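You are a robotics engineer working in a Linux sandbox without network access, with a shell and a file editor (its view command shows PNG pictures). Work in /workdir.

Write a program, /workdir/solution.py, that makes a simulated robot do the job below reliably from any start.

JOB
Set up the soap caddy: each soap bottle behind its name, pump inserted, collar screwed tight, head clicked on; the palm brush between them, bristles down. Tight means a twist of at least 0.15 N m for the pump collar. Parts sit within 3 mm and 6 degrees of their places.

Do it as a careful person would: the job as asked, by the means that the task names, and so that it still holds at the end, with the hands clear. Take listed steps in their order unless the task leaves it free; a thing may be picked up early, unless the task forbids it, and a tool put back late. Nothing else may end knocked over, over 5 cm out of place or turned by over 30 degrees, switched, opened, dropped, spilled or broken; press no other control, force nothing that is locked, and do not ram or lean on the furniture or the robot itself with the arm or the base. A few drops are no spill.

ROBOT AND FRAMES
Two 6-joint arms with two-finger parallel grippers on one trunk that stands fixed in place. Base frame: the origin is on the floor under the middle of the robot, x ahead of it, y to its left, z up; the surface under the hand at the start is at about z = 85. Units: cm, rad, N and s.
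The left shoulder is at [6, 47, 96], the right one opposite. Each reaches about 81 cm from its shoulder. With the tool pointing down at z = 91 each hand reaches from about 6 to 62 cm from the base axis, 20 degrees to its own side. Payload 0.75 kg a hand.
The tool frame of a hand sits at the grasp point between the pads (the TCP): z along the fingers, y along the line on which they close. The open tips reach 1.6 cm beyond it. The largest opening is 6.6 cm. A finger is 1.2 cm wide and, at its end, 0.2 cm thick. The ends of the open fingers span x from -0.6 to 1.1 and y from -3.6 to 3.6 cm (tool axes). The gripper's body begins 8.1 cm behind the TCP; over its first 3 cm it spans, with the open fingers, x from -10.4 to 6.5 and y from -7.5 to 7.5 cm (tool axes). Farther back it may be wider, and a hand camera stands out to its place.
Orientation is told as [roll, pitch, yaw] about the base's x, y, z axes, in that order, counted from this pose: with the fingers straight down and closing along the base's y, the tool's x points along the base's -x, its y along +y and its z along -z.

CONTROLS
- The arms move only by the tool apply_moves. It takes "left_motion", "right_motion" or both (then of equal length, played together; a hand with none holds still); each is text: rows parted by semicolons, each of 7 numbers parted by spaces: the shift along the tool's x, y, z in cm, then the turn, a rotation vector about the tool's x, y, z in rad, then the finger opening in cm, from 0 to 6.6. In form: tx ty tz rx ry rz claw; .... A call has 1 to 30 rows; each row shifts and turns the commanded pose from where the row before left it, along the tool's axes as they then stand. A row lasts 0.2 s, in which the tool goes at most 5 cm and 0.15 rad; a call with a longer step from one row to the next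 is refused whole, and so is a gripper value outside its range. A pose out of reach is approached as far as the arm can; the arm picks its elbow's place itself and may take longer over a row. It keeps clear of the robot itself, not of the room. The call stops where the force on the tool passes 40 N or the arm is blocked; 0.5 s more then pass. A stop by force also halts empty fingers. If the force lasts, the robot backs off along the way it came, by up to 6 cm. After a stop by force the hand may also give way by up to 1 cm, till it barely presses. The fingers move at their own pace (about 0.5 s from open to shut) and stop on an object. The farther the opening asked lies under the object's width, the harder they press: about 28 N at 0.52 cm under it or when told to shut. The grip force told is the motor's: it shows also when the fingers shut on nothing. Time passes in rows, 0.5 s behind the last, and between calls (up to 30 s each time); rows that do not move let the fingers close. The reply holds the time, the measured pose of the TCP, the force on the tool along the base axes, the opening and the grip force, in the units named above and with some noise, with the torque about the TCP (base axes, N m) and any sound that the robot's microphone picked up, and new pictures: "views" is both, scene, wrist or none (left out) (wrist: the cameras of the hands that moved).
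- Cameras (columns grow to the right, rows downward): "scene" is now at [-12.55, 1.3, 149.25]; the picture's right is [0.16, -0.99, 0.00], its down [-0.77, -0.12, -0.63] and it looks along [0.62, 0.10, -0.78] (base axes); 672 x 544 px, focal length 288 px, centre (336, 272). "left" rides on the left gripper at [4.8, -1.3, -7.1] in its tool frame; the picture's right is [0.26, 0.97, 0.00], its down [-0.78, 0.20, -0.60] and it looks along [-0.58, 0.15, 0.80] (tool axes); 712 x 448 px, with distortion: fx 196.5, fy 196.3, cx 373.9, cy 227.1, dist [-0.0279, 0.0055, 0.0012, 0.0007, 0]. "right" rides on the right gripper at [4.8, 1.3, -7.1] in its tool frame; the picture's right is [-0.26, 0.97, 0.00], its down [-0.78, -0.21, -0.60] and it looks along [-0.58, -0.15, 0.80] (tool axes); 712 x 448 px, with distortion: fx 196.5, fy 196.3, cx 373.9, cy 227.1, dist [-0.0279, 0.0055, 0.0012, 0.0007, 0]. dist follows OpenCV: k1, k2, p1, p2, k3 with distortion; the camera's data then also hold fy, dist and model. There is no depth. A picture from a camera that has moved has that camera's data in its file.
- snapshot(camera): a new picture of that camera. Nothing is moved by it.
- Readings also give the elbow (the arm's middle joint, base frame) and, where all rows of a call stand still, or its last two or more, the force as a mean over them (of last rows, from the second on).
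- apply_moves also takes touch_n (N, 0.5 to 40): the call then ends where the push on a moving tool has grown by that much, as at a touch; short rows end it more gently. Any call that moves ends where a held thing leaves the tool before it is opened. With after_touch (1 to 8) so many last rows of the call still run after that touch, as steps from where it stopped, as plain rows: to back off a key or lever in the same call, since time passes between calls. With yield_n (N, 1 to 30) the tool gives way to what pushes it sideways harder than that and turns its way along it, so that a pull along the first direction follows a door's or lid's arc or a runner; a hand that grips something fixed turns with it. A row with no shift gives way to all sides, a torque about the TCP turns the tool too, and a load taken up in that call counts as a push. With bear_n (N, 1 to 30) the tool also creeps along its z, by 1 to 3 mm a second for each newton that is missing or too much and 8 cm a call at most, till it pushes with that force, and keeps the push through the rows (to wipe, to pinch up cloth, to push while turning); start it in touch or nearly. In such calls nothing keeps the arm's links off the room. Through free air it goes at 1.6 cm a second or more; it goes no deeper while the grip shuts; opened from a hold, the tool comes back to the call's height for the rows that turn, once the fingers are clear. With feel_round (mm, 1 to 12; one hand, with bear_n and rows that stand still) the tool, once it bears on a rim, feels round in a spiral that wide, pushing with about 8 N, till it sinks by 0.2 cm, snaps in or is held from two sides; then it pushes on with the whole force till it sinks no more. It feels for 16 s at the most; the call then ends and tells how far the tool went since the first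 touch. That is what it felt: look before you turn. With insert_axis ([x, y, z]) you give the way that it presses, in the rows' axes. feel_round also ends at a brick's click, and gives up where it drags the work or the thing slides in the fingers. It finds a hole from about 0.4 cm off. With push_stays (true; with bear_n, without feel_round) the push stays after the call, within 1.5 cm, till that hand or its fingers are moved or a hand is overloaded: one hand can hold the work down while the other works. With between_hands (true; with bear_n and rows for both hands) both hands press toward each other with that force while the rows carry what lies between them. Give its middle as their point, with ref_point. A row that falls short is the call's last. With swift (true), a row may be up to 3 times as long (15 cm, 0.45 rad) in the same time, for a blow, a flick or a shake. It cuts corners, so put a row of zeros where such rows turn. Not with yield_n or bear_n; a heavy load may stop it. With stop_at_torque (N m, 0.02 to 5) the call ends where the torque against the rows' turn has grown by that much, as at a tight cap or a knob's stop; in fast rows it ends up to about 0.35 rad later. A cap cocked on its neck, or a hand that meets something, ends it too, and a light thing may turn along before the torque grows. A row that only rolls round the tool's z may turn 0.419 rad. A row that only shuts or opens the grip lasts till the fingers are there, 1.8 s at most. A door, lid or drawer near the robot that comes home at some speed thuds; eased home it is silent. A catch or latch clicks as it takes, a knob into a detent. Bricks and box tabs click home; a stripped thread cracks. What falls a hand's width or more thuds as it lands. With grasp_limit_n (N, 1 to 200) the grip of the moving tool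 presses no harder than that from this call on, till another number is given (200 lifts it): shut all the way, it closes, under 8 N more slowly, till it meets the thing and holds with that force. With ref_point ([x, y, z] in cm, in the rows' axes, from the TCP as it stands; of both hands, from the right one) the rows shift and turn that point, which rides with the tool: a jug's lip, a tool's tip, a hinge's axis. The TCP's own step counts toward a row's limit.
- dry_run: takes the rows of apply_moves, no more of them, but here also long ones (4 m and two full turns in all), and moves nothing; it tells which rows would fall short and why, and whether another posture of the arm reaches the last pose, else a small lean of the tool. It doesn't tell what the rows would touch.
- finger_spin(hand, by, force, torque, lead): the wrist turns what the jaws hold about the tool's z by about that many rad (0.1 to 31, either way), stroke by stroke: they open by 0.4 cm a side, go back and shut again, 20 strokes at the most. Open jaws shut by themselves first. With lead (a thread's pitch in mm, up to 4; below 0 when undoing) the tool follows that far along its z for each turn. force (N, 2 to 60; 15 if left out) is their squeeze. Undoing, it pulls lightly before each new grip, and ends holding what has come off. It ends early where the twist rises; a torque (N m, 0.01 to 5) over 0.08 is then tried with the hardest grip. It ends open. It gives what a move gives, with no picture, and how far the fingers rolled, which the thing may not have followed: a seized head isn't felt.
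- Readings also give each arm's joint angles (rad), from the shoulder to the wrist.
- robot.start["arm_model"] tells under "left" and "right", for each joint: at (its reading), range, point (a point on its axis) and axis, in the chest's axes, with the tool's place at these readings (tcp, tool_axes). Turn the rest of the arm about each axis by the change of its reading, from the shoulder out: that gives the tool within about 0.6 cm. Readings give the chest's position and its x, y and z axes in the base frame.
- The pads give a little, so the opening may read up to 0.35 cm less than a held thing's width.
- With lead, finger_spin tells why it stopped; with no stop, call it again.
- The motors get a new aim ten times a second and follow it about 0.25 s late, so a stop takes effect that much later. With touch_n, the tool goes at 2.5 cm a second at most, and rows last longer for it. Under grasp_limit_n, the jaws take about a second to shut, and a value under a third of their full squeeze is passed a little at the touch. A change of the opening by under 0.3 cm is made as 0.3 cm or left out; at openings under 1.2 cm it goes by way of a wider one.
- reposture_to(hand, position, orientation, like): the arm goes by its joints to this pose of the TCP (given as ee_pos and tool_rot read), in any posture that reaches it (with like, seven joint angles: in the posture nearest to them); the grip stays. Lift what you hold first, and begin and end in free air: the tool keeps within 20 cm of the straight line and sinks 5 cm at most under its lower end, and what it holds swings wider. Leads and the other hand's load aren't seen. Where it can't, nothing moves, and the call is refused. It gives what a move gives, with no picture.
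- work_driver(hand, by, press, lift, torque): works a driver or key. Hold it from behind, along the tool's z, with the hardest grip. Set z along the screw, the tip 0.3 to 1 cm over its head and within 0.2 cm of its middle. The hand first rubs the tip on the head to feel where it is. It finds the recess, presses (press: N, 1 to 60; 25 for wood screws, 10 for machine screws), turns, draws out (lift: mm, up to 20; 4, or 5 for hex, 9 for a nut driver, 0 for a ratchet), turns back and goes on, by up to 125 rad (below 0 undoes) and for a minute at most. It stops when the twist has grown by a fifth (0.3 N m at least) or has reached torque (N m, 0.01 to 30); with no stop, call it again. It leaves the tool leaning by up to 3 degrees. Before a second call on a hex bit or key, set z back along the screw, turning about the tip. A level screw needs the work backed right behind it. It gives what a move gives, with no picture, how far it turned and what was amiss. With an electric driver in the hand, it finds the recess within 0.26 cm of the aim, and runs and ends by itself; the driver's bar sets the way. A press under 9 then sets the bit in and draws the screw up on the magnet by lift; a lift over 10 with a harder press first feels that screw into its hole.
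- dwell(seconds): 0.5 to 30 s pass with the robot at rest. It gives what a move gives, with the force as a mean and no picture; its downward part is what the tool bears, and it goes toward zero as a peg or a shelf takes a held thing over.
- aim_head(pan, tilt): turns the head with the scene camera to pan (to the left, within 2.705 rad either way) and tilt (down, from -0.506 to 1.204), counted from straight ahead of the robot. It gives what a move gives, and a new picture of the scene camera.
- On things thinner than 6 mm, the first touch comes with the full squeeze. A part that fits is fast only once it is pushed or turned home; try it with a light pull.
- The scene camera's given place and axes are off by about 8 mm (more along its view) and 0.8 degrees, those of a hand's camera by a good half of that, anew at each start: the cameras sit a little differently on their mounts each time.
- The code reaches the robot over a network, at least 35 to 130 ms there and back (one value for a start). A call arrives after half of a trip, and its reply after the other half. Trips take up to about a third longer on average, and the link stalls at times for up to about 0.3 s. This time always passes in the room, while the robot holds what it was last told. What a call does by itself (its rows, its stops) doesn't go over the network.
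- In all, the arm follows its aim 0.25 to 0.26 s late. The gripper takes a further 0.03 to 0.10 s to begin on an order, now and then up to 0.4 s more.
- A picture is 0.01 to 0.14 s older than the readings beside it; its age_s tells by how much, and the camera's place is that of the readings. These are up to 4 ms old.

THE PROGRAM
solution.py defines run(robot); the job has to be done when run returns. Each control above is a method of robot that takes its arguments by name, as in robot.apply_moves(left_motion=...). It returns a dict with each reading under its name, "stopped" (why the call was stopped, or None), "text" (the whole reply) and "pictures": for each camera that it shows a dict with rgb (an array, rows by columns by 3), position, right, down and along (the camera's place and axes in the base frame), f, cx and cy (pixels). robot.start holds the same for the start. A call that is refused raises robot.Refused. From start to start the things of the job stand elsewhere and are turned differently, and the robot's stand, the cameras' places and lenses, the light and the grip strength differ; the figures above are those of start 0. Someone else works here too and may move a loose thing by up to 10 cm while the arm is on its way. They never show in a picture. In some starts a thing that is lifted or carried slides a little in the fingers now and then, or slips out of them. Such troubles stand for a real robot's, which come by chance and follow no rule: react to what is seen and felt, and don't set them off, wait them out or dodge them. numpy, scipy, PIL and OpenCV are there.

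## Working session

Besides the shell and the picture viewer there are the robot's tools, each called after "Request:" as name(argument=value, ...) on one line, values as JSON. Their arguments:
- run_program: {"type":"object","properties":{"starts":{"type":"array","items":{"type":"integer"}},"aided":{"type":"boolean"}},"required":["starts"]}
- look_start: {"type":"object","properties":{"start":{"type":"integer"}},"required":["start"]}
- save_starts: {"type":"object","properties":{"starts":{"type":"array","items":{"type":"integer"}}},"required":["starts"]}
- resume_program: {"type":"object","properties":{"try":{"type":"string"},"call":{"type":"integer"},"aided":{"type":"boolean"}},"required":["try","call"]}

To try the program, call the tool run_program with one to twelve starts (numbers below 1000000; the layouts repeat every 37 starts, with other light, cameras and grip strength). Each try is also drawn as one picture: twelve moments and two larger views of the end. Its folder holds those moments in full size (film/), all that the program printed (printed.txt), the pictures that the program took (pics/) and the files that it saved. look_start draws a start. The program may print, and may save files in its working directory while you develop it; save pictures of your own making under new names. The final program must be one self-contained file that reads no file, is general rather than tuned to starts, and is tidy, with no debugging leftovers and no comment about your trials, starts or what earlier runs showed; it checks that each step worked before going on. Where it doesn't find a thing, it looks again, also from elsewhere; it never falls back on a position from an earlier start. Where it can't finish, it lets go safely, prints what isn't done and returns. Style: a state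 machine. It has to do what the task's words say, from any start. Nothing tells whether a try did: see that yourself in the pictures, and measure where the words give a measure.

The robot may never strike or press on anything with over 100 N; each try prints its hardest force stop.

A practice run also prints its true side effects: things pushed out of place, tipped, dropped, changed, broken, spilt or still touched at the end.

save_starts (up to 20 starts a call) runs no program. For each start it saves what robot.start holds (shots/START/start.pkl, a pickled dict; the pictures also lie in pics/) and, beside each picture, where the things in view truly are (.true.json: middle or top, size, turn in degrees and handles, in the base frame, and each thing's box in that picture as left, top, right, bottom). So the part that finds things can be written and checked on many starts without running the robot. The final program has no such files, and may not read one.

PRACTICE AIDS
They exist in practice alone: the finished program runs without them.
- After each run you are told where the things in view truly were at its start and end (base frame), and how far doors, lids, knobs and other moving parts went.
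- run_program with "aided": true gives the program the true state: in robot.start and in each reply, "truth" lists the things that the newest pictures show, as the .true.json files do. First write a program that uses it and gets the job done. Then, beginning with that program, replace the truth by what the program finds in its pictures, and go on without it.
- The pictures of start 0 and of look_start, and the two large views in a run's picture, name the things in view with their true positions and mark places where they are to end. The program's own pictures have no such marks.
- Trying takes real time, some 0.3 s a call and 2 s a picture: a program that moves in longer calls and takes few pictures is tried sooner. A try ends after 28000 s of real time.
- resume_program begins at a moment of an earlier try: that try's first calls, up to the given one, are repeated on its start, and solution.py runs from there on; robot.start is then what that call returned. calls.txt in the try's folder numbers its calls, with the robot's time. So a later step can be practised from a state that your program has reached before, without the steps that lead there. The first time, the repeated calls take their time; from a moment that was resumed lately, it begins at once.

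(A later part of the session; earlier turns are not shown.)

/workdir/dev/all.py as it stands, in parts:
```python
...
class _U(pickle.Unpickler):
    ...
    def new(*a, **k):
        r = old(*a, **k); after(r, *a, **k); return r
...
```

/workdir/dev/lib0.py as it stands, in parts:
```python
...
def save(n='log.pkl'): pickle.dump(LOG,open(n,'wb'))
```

```bash
cd /workdir; for s in 1002 1003; do echo == $s; cat runs/039_start$s/printed.txt | head -40; done
```

```text
== 1002
Setback in CARRY: stopped in row 6 (left hand): the held thing left the tool; the commanded pose is now the measured one
== 1003
Setback in PICK: stopped in row 3 (right hand): the held thing left the tool; the commanded pose is now the measured one
```

View /workdir/runs/039_start1002/film.png

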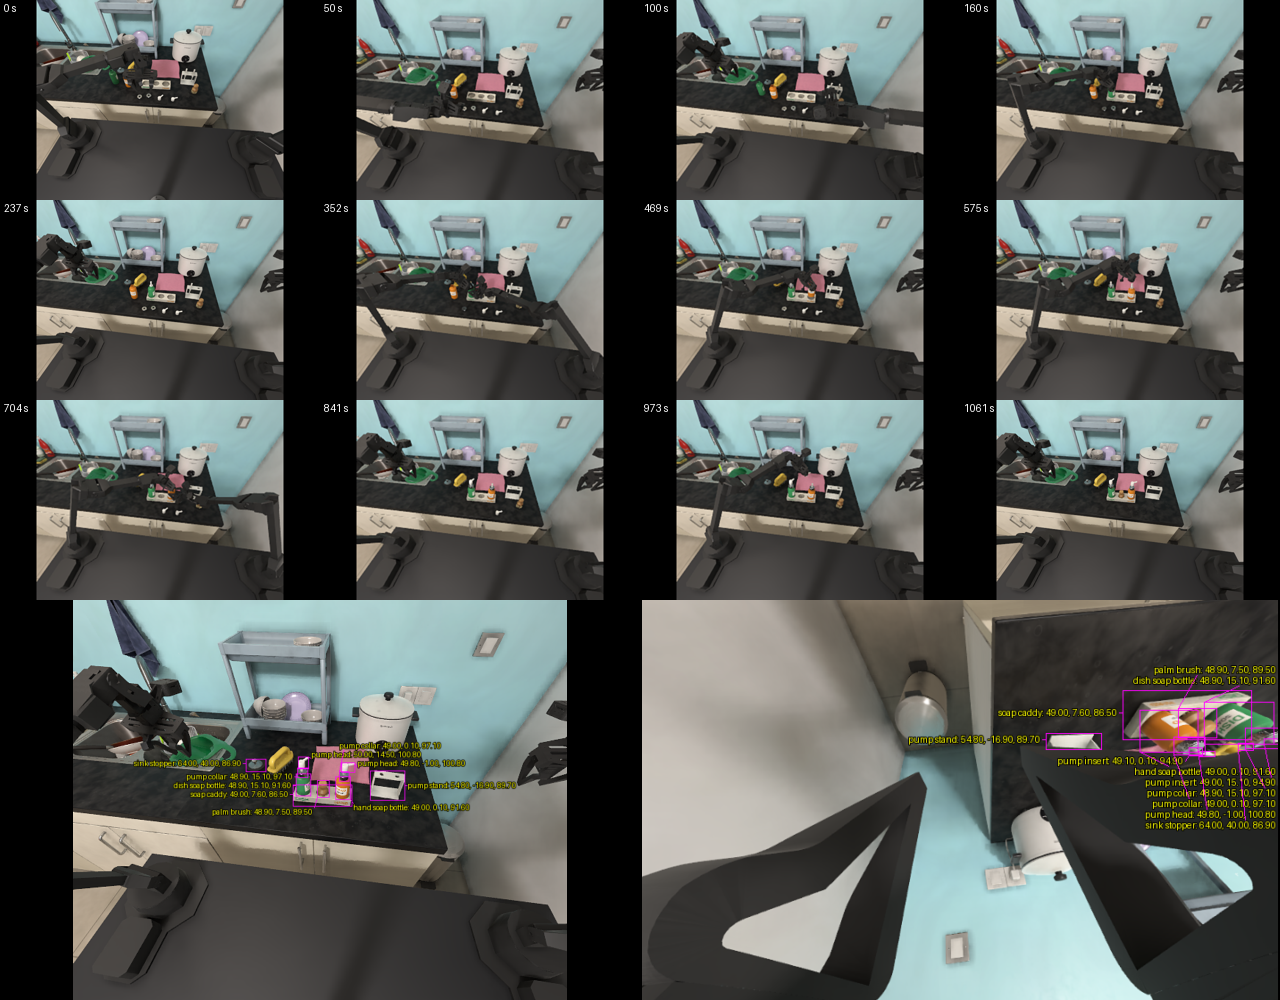

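```bash
cd /workdir; ls runs/039_start1002/film; md5sum runs/039_start10*/solution.py; wc -l runs/039_start10*/calls.txt; grep -n -i "left the tool" runs/039_start1002/calls.txt runs/039_start1003/calls.txt | cut -c1-300
```

```text
00_0s.png
01_50s.png
02_100s.png
03_160s.png
04_237s.png
05_352s.png
06_469s.png
07_575s.png
08_704s.png
09_841s.png
10_973s.png
11_1061s.png
de7d02324b06bcac3e9fb7b6d1419b25  runs/039_start1000/solution.py
de7d02324b06bcac3e9fb7b6d1419b25  runs/039_start1001/solution.py
de7d02324b06bcac3e9fb7b6d1419b25  runs/039_start1002/solution.py
de7d02324b06bcac3e9fb7b6d1419b25  runs/039_start1003/solution.py
de7d02324b06bcac3e9fb7b6d1419b25  runs/039_start1004/solution.py
de7d02324b06bcac3e9fb7b6d1419b25  runs/039_start1005/solution.py
de7d02324b06bcac3e9fb7b6d1419b25  runs/039_start1006/solution.py
de7d02324b06bcac3e9fb7b6d1419b25  runs/039_start1007/solution.py
de7d02324b06bcac3e9fb7b6d1419b25  runs/039_start1008/solution.py
de7d02324b06bcac3e9fb7b6d1419b25  runs/039_start1009/solution.py
de7d02324b06bcac3e9fb7b6d1419b25  runs/039_start1010/solution.py
de7d02324b06bcac3e9fb7b6d1419b25  runs/039_start1011/solution.py
   557 runs/039_start1000/calls.txt
   584 runs/039_start1001/calls.txt
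   603 runs/039_start1002/calls.txt
   548 runs/039_start1003/calls.txt
   656 runs/039_start1004/calls.txt
   625 runs/039_start1005/calls.txt
   556 runs/039_start1006/calls.txt
   563 runs/039_start1007/calls.txt
   568 runs/039_start1008/calls.txt
   581 runs/039_start1009/calls.txt
   540 runs/039_start1010/calls.txt
   550 runs/039_start1011/calls.txt
  6931 total
```

```bash
cd /workdir; ls runs/039_start1002/pics | tail -12; tail -8 runs/039_start1002/calls.txt | cut -c1-260; python3 -c "
from PIL import Image
im=Image.open('runs/039_start1002/film/11_1061s.png');print(im.size)"; grep -n "stop_at_torque\|finger_spin" solution.py | head; grep -n -i "torque" runs/039_start1002/calls.txt | cut -c1-220 | head -20
```

```text
623_right.json
623_right.png
628_right.json
628_right.png
630_right.json
630_right.png
632_right.json
632_right.png
650_right.json
650_right.png
654_scene.json
654_scene.png
596 1049.8 s apply_moves
597 1050.8 s apply_moves
598 1052.1 s apply_moves
599 1053.1 s apply_moves
600 1053.9 s apply_moves
601 1055.4 s apply_moves
602 1061.1 s apply_moves
603 1061.2 s snapshot
(640, 400)
```

```bash
cd /workdir; sed -n 1,60p solution.py; grep -n "^def \|^class \|^    def " solution.py | wc -l; grep -n -i "tight" solution.py
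```

```text
"""Sets up the soap caddy with two arms.

The program first finds the caddy with the head's camera, and calibrates both arms and their cameras on its edges.
It keeps a model of the things on the counter, which it fits to close views before each grasp and each placing.
Each bottle goes behind its name and gets its pump insert and its collar, which one hand screws tight while the
other holds the bottle. Then the heads are clicked on, and the brush is set between the bottles.
A part that has been moved, has slid or has fallen is sought, stood up again if need be, and taken anew.

Lengths are in cm and angles in rad, in the base frame unless said otherwise. The state machine is the class Job.
"""

from collections import Counter
from contextlib import suppress
from copy import copy
from enum import Enum, auto
from functools import cache, partial
from itertools import product
from operator import itemgetter
from typing import NamedTuple

import cv2
import numpy as np
from scipy.spatial import cKDTree
from scipy.spatial.transform import Rotation

UP = np.array([0.0, 0.0, 1.0])
TOOL_DOWN = np.diag([-1.0, 1.0, -1.0])
COUNTER = 85.0
NOTHING = np.zeros((0, 3))
first_item = itemgetter(0)


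# ---------------------------------------------------------------- geometry

def turn(vector):
    """Rotation matrix of a rotation vector."""
    return cv2.Rodrigues(np.array(vector, float))[0]


def turn_vector(matrix):
    return Rotation.from_matrix(matrix).as_rotvec()


def angle_between(first, second):
    """The angle of the turn that takes one set of axes to another."""
    return norm(turn_vector(first @ second.T))


def about(axis, angles):
    """Rotation matrices about one of the frame's axes."""
    matrices, a, b = np.zeros(np.shape(angles) + (3, 3)), (axis + 1) % 3, (axis + 2) % 3
    matrices[..., axis, axis] = 1
    matrices[..., a, a] = matrices[..., b, b] = np.cos(angles)
    matrices[..., b, a], matrices[..., a, b] = np.sin(angles), -np.sin(angles)
    return matrices


def about_y(angles):
    return about(1, angles)

228
5:Each bottle goes behind its name and gets its pump insert and its collar, which one hand screws tight while the
594:    fast = False       # screwed tight or clicked on
1577:    SCREW = auto()       # turn the collar till it is tight
1835:                           Step("seat", "collar", bottle), Step("tighten", "collar", bottle)]
1856:                     and not self.is_done(Step("tighten", "collar", step.bottle)))
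1883:            if self.step.action == "tighten":
2223:            raise Setback("the collar does not get tight")
```

```bash
cd /workdir; sed -n 2170,2284p solution.py
```

```text
        if norm(bottle.middle() - planned) > 2.0:
            return State.SURVEY
        point, axes = way.tool_on(Thing(bottle.kind, bottle.foot))
        arm.follow(arm.line(point, axes), rest=1)
        arm.settle(point, axes, 0.15, 0.3, 3)
        arm.grip(0)
        if abs(arm.gap - BOTTLE_GRIP.width) > 0.6:
            raise Setback("the fingers did not close on the bottle")
        arm.follow(arm.joints[None], rest=1, push=6.0)
        self.go(turner.arm, turner.arm.postures(*turner.tool_on(collar_on(bottle), 6.0)))
        view = turner.arm.look()
        for thing in (bottle, bottle.part("insert")):
            self.scene.refine(thing, view)
        return State.SCREW

    def take_collar(self, way, collar):
        """Close the fingers on a collar, higher up if they catch the bottle, and lower if they miss."""
        for _ in range(3):
            way.arm.settle(*way.tool_on(collar), 0.2, 0.2, 3)
            way.arm.grip(0)
            excess = way.arm.gap - COLLAR_GRIP.width
            if abs(excess) < 0.4:
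                return
            way.arm.grip(COLLAR_GRIP.opening)
            collar.place(collar.foot + 0.3 * np.sign(excess) * UP, collar.axes)
        raise Setback("the fingers did not close on the collar")

    def screw(self):
        _, brace, turner, last_spin = self.twist
        arm, bottle, collar = turner.arm, self.scene.one(self.step.bottle), self.seated(self.step)
        home = collar_on(bottle, 0.5)
        spins, pitch = np.linspace(turner.spin, last_spin, int((turner.spin - last_spin) / 0.07) + 2, retstep=True)
        arm.follow(arm.line(*turner.tool_on(home)), rest=1)
        most = max(collar.turned, THREAD_TURN) + 1.5 * np.pi
        while not collar.fast and collar.turned < most:
            self.take_collar(turner, home)
            stroke, done = arm.solve(*turner.hold.spun(spins).tool_on(home), arm.joints), 1
            arm.anchor()
            while done < len(stroke) and not collar.fast:
                rows = stroke[done:done + max(3, int((collar.turned - 0.93 * THREAD_TURN) / pitch))]
                arm.follow(rows, rest=2, touching=True, push=4.0)
                done, collar.turned = done + len(rows), collar.turned - len(rows) * pitch
                collar.fast = (arm.torque[2] - brace.arm.torque[2]) / 2 > TWIST_WANTED
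            arm.relax()
            arm.grip(COLLAR_GRIP.opening)
            if not collar.fast:
                arm.follow(stroke[-2::-1][len(stroke) % 2::2], rest=1)
        self.back_away(arm, -arm.pose()[1][:, 2])
        self.park(arm)
        brace.arm.relax()
        brace.arm.grip(OPEN)
        self.back_away(brace.arm, brace.away, 7.0)
        if not collar.fast:
            raise Setback("the collar does not get tight")
        bottle.part("insert").take(collar, (SEAT_HEIGHT["collar"] - THREAD_TRAVEL) * UP)
        return State.SURVEY

    def click(self):
        """Take hold of a head that sits on its stem without having clicked, and press it home."""
        head, grip, (insert, seat, _) = self.seated(self.step), GRIPS["head"][0], self.seat_of(self.step)
        insert.take(head, seat + CLICK_TRAVEL * UP)
        self.way = min((plan_approach(arm, head, grip.hold(lean), self.scene.things(head), 1.0, True)
                        for arm, lean in product(self.arms, LEANS[:5])), key=lambda way: way.cost)
        if np.isinf(self.way.cost):
            raise Setback("no hand can reach the head")
        if not self.grasp(head):
            return State.CHOOSE
        arm = self.way.arm
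        arm.heard = ""
        head.fast = self.press(arm)
        arm.relax()
        arm.grip(grip.opening)
        insert.take(head, seat)
        score, rise = self.inspect(arm, head)
        head.fast = head.fast or (score > CONVINCING and rise < CLICK_TRAVEL / 2)
        if not head.fast:
            raise Setback("the head does not click on")
        return State.SURVEY

    # States: ending

    def free_hand(self, arm):
        if arm.opening == 0 and not len(self.load_of(arm)):
            arm.relax()
            arm.grip(min(OPEN, arm.gap + 2.5))
            self.back_away(arm, -arm.pose()[1][:, 2], 5.0)

    def recover(self):
        """Free the hands, but keep hold of a part that is being carried."""
        if self.scene.held and self.way.arm.gap < SHUT:
            self.part.place(*self.hold.thing_at(*self.way.arm.pose()))
            self.scene.lose(self.part)
        for arm in self.arms:
            self.free_hand(arm)
        return State.SURVEY if self.steps else State.FIND_CADDY

    def finish(self):
        """Set down what is still held, clear the hands, and tell what is left undone."""
        with suppress(*self.troubles):
            if self.scene.held:
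                self.put_down()
                self.seat()
                self.let_go()
        for arm in self.arms:
            with suppress(*self.troubles):
                self.free_hand(arm)
                self.park(arm)
        for step in self.steps or ["set up the caddy"]:
            if not self.steps or not self.is_done(step):
                print(f"Not done: {step}")
        return State.DONE


def run(robot):
    Job(robot).run()
```

```bash
cd /workdir; cat > dev/ends.py <<'E'
import glob,json,numpy as np,cv2
from PIL import Image,ImageDraw
tiles=[]
for d in sorted(glob.glob('runs/039_start*')):
    f=sorted(glob.glob(d+'/pics/*_scene.png'))[-1]
    im=np.array(Image.open(f).convert('RGB'))
    print(d,f,im.shape, list(json.load(open(f[:-4]+'.json')).keys()))
    tiles.append((d[-4:],im))
W=Image.new('RGB',(4*480,3*400))
for i,(n,im) in enumerate(tiles):
    t=Image.fromarray(im).resize((480,388))
    ImageDraw.Draw(t).text((4,4),n,fill=(255,255,0))
    W.paste(t,((i%4)*480,(i//4)*400))
W.save('dev/ends039.png')
E
python3 dev/ends.py
```

```text
runs/039_start1000 runs/039_start1000/pics/606_scene.png (544, 672, 3) ['position', 'right', 'down', 'along', 'f', 'cx', 'cy', 'age_s']
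runs/039_start1001 runs/039_start1001/pics/633_scene.png (544, 672, 3) ['position', 'right', 'down', 'along', 'f', 'cx', 'cy', 'age_s']
runs/039_start1002 runs/039_start1002/pics/654_scene.png (544, 672, 3) ['position', 'right', 'down', 'along', 'f', 'cx', 'cy', 'age_s']
runs/039_start1003 runs/039_start1003/pics/597_scene.png (544, 672, 3) ['position', 'right', 'down', 'along', 'f', 'cx', 'cy', 'age_s']
runs/039_start1004 runs/039_start1004/pics/708_scene.png (544, 672, 3) ['position', 'right', 'down', 'along', 'f', 'cx', 'cy', 'age_s']
runs/039_start1005 runs/039_start1005/pics/675_scene.png (544, 672, 3) ['position', 'right', 'down', 'along', 'f', 'cx', 'cy', 'age_s']
runs/039_start1006 runs/039_start1006/pics/604_scene.png (544, 672, 3) ['position', 'right', 'down', 'along', 'f', 'cx', 'cy', 'age_s']
runs/039_start1007 runs/039_start1007/pics/610_scene.png (544, 672, 3) ['position', 'right', 'down', 'along', 'f', 'cx', 'cy', 'age_s']
runs/039_start1008 runs/039_start1008/pics/619_scene.png (544, 672, 3) ['position', 'right', 'down', 'along', 'f', 'cx', 'cy', 'age_s']
runs/039_start1009 runs/039_start1009/pics/633_scene.png (544, 672, 3) ['position', 'right', 'down', 'along', 'f', 'cx', 'cy', 'age_s']
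runs/039_start1010 runs/039_start1010/pics/587_scene.png (544, 672, 3) ['position', 'right', 'down', 'along', 'f', 'cx', 'cy', 'age_s']
runs/039_start1011 runs/039_start1011/pics/597_scene.png (544, 672, 3) ['position', 'right', 'down', 'along', 'f', 'cx', 'cy', 'age_s']
```

```bash
cd /workdir; cat > dev/ends.py <<'E'
import glob,json,numpy as np,cv2
from PIL import Image,ImageDraw
W=Image.new('RGB',(4*480,3*400))
for i,d in enumerate(sorted(glob.glob('runs/039_start*'))):
    f=sorted(glob.glob(d+'/pics/*_scene.png'))[-1]
    im=np.array(Image.open(f).convert('RGB'))
    h=cv2.cvtColor(im,cv2.COLOR_RGB2HSV)
    # the head is aimed at the caddy, so crop round the picture's middle
    t=Image.fromarray(im[272-100:272+100,336-120:336+120]).resize((480,400),Image.LANCZOS)
    ImageDraw.Draw(t).text((4,4),d[-4:],fill=(255,255,0))
    W.paste(t,((i%4)*480,(i//4)*400))
W.save('dev/ends039.png')
E
python3 dev/ends.py
```

```text
(no output)
```

View /workdir/dev/ends039.png

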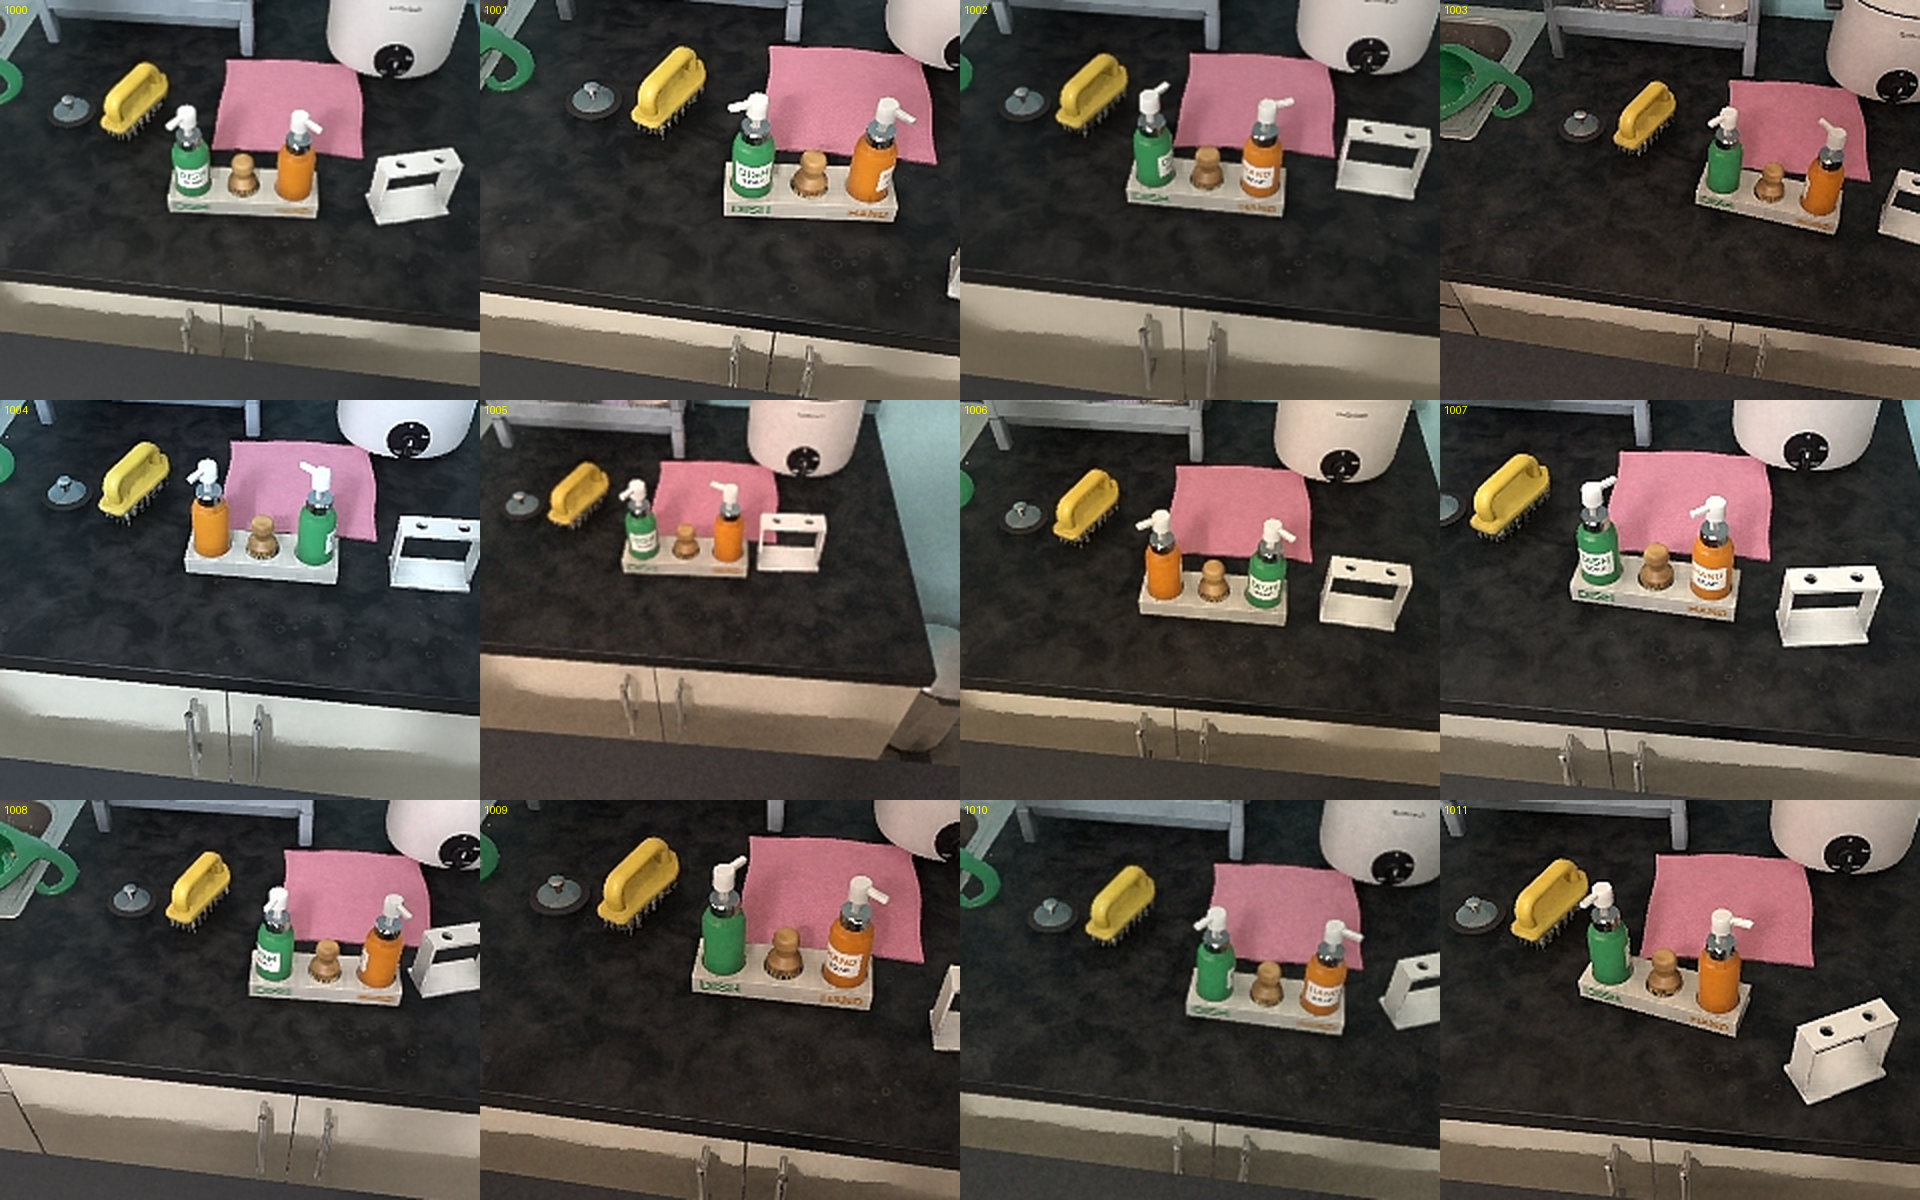

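```bash
cd /workdir; for s in $(seq 1000 1011); do echo "== $s: $(cat runs/039_start$s/printed.txt | cut -c1-200 | tr '\n' '|')"; done; grep -n "TWIST_WANTED" solution.py
cat > dev/far.py <<'E'
import glob,json,numpy as np,cv2,sys
from PIL import Image,ImageDraw
for s in (1004,1006):
    d=f'runs/039_start{s}'
    rows=[]
    for f in sorted(glob.glob(d+'/pics/*.json')):
        if 'scene' in f: continue
        j=json.load(open(f))
        if 'position' in j: rows.append((j['position'][0],f,np.round(j['position'],1),np.round(j['along'],2)))
    rows.sort(key=lambda r:-r[0])
    for r in rows[:10]: print(r[1:])
E
python3 dev/far.py; grep -c aim_head runs/039_start1002/calls.txt; ls runs/039_start1002/pics/*scene.png | xargs -n1 basename | tr '\n' ' '; echo;  ls runs/039_start1003/pics/*scene.png | xargs -n1 basename | tr '\n' ' '
```

```text
== 1000: 
== 1001: 
== 1002: Setback in CARRY: stopped in row 6 (left hand): the held thing left the tool; the commanded pose is now the measured one|
== 1003: Setback in PICK: stopped in row 3 (right hand): the held thing left the tool; the commanded pose is now the measured one|
== 1004: 
== 1005: 
== 1006: 
== 1007: 
== 1008: 
== 1009: 
== 1010: 
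== 1011: 
1555:TWIST_WANTED = 0.28
2212:                collar.fast = (arm.torque[2] - brace.arm.torque[2]) / 2 > TWIST_WANTED
('runs/039_start1004/pics/060_left.json', array([ 65.9,  17.5, 105.9]), array([-0.17, -0.44, -0.88]))
('runs/039_start1004/pics/062_left.json', array([ 62.7,   8. , 108.4]), array([-0.14, -0.51, -0.85]))
('runs/039_start1004/pics/019_left.json', array([ 54. ,  20.8, 111. ]), array([-0.5 , -0.4 , -0.76]))
('runs/039_start1004/pics/437_right.json', array([ 53.8, -14.6,  99.7]), array([-0.03,  1.  , -0.01]))
('runs/039_start1004/pics/339_right.json', array([ 52.3, -26.2, 100.8]), array([ 0.6 ,  0.79, -0.13]))
('runs/039_start1004/pics/644_right.json', array([ 51.3, -10.5, 107.5]), array([ 0.73,  0.62, -0.28]))
('runs/039_start1004/pics/177_left.json', array([ 50.7,  18.4, 109.4]), array([ 0.79, -0.43, -0.45]))
('runs/039_start1004/pics/048_right.json', array([ 50.6, -11.3, 114. ]), array([-0.47,  0.67, -0.58]))
('runs/039_start1004/pics/613_left.json', array([ 50.3,  18. , 109.8]), array([ 0.78, -0.44, -0.45]))
('runs/039_start1004/pics/017_left.json', array([ 50. ,  23.1, 111.9]), array([-0.5 , -0.23, -0.84]))
('runs/039_start1006/pics/569_right.json', array([ 60.8, -27.1,  92.3]), array([-0.05,  1.  ,  0.04]))
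('runs/039_start1006/pics/062_left.json', array([ 59.8,  12. , 105. ]), array([ 0.09, -0.34, -0.94]))
('runs/039_start1006/pics/043_right.json', array([ 56.8, -11.8, 115. ]), array([-0.02,  0.58, -0.81]))
('runs/039_start1006/pics/574_right.json', array([ 53.2, -29.2,  92.2]), array([-0.07,  1.  ,  0.06]))
('runs/039_start1006/pics/577_right.json', array([ 52.8, -26.8,  90.9]), array([-0.06,  1.  ,  0.06]))
('runs/039_start1006/pics/073_left.json', array([50.4, 29. , 99.6]), array([-0.69, -0.52, -0.51]))
('runs/039_start1006/pics/077_left.json', array([50.4, 29.1, 96.7]), array([-0.69, -0.52, -0.51]))
('runs/039_start1006/pics/070_left.json', array([ 50.3,  29.1, 101.6]), array([-0.68, -0.53, -0.51]))
('runs/039_start1006/pics/571_right.json', array([ 49.4, -29. ,  95.7]), array([-0.07,  1.  ,  0.06]))
('runs/039_start1006/pics/410_right.json', array([ 49.2, -14.6, 103. ]), array([-0.38,  0.9 , -0.22]))
1
000_scene.png 004_scene.png 059_scene.png 060_scene.png 097_scene.png 150_scene.png 185_scene.png 276_scene.png 308_scene.png 352_scene.png 392_scene.png 506_scene.png 540_scene.png 557_scene.png 611_scene.png 654_scene.png 
000_scene.png 004_scene.png 055_scene.png 056_scene.png 092_scene.png 140_scene.png 183_scene.png 254_scene.png 287_scene.png 327_scene.png 363_scene.png 459_scene.png 492_scene.png 509_scene.png 562_scene.png 597_scene.png 
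```

```bash
cd /workdir; python3 - <<'E'
from PIL import Image,ImageDraw
import glob
W=Image.new('RGB',(1424,448))
for i,f in enumerate(['runs/039_start1004/pics/062_left.png','runs/039_start1006/pics/062_left.png']):
    t=Image.open(f).convert('RGB'); ImageDraw.Draw(t).text((4,4),f,fill=(255,255,0)); W.paste(t,(712*i,0))
W.save('dev/far039.png')
for s in (1002,1003):
    fs=sorted(glob.glob(f'runs/039_start{s}/pics/*_scene.png'))[3:]
    W=Image.new('RGB',(4*480,4*320))
    for i,f in enumerate(fs):
        t=Image.open(f).convert('RGB').crop((336-170,272-90,336+190,272+150)).resize((480,320),Image.LANCZOS)
        ImageDraw.Draw(t).text((4,4),f[-13:],fill=(255,255,0)); W.paste(t,((i%4)*480,(i//4)*320))
    W.save(f'dev/seq{s}.png')
E
```

```text
(no output)
```

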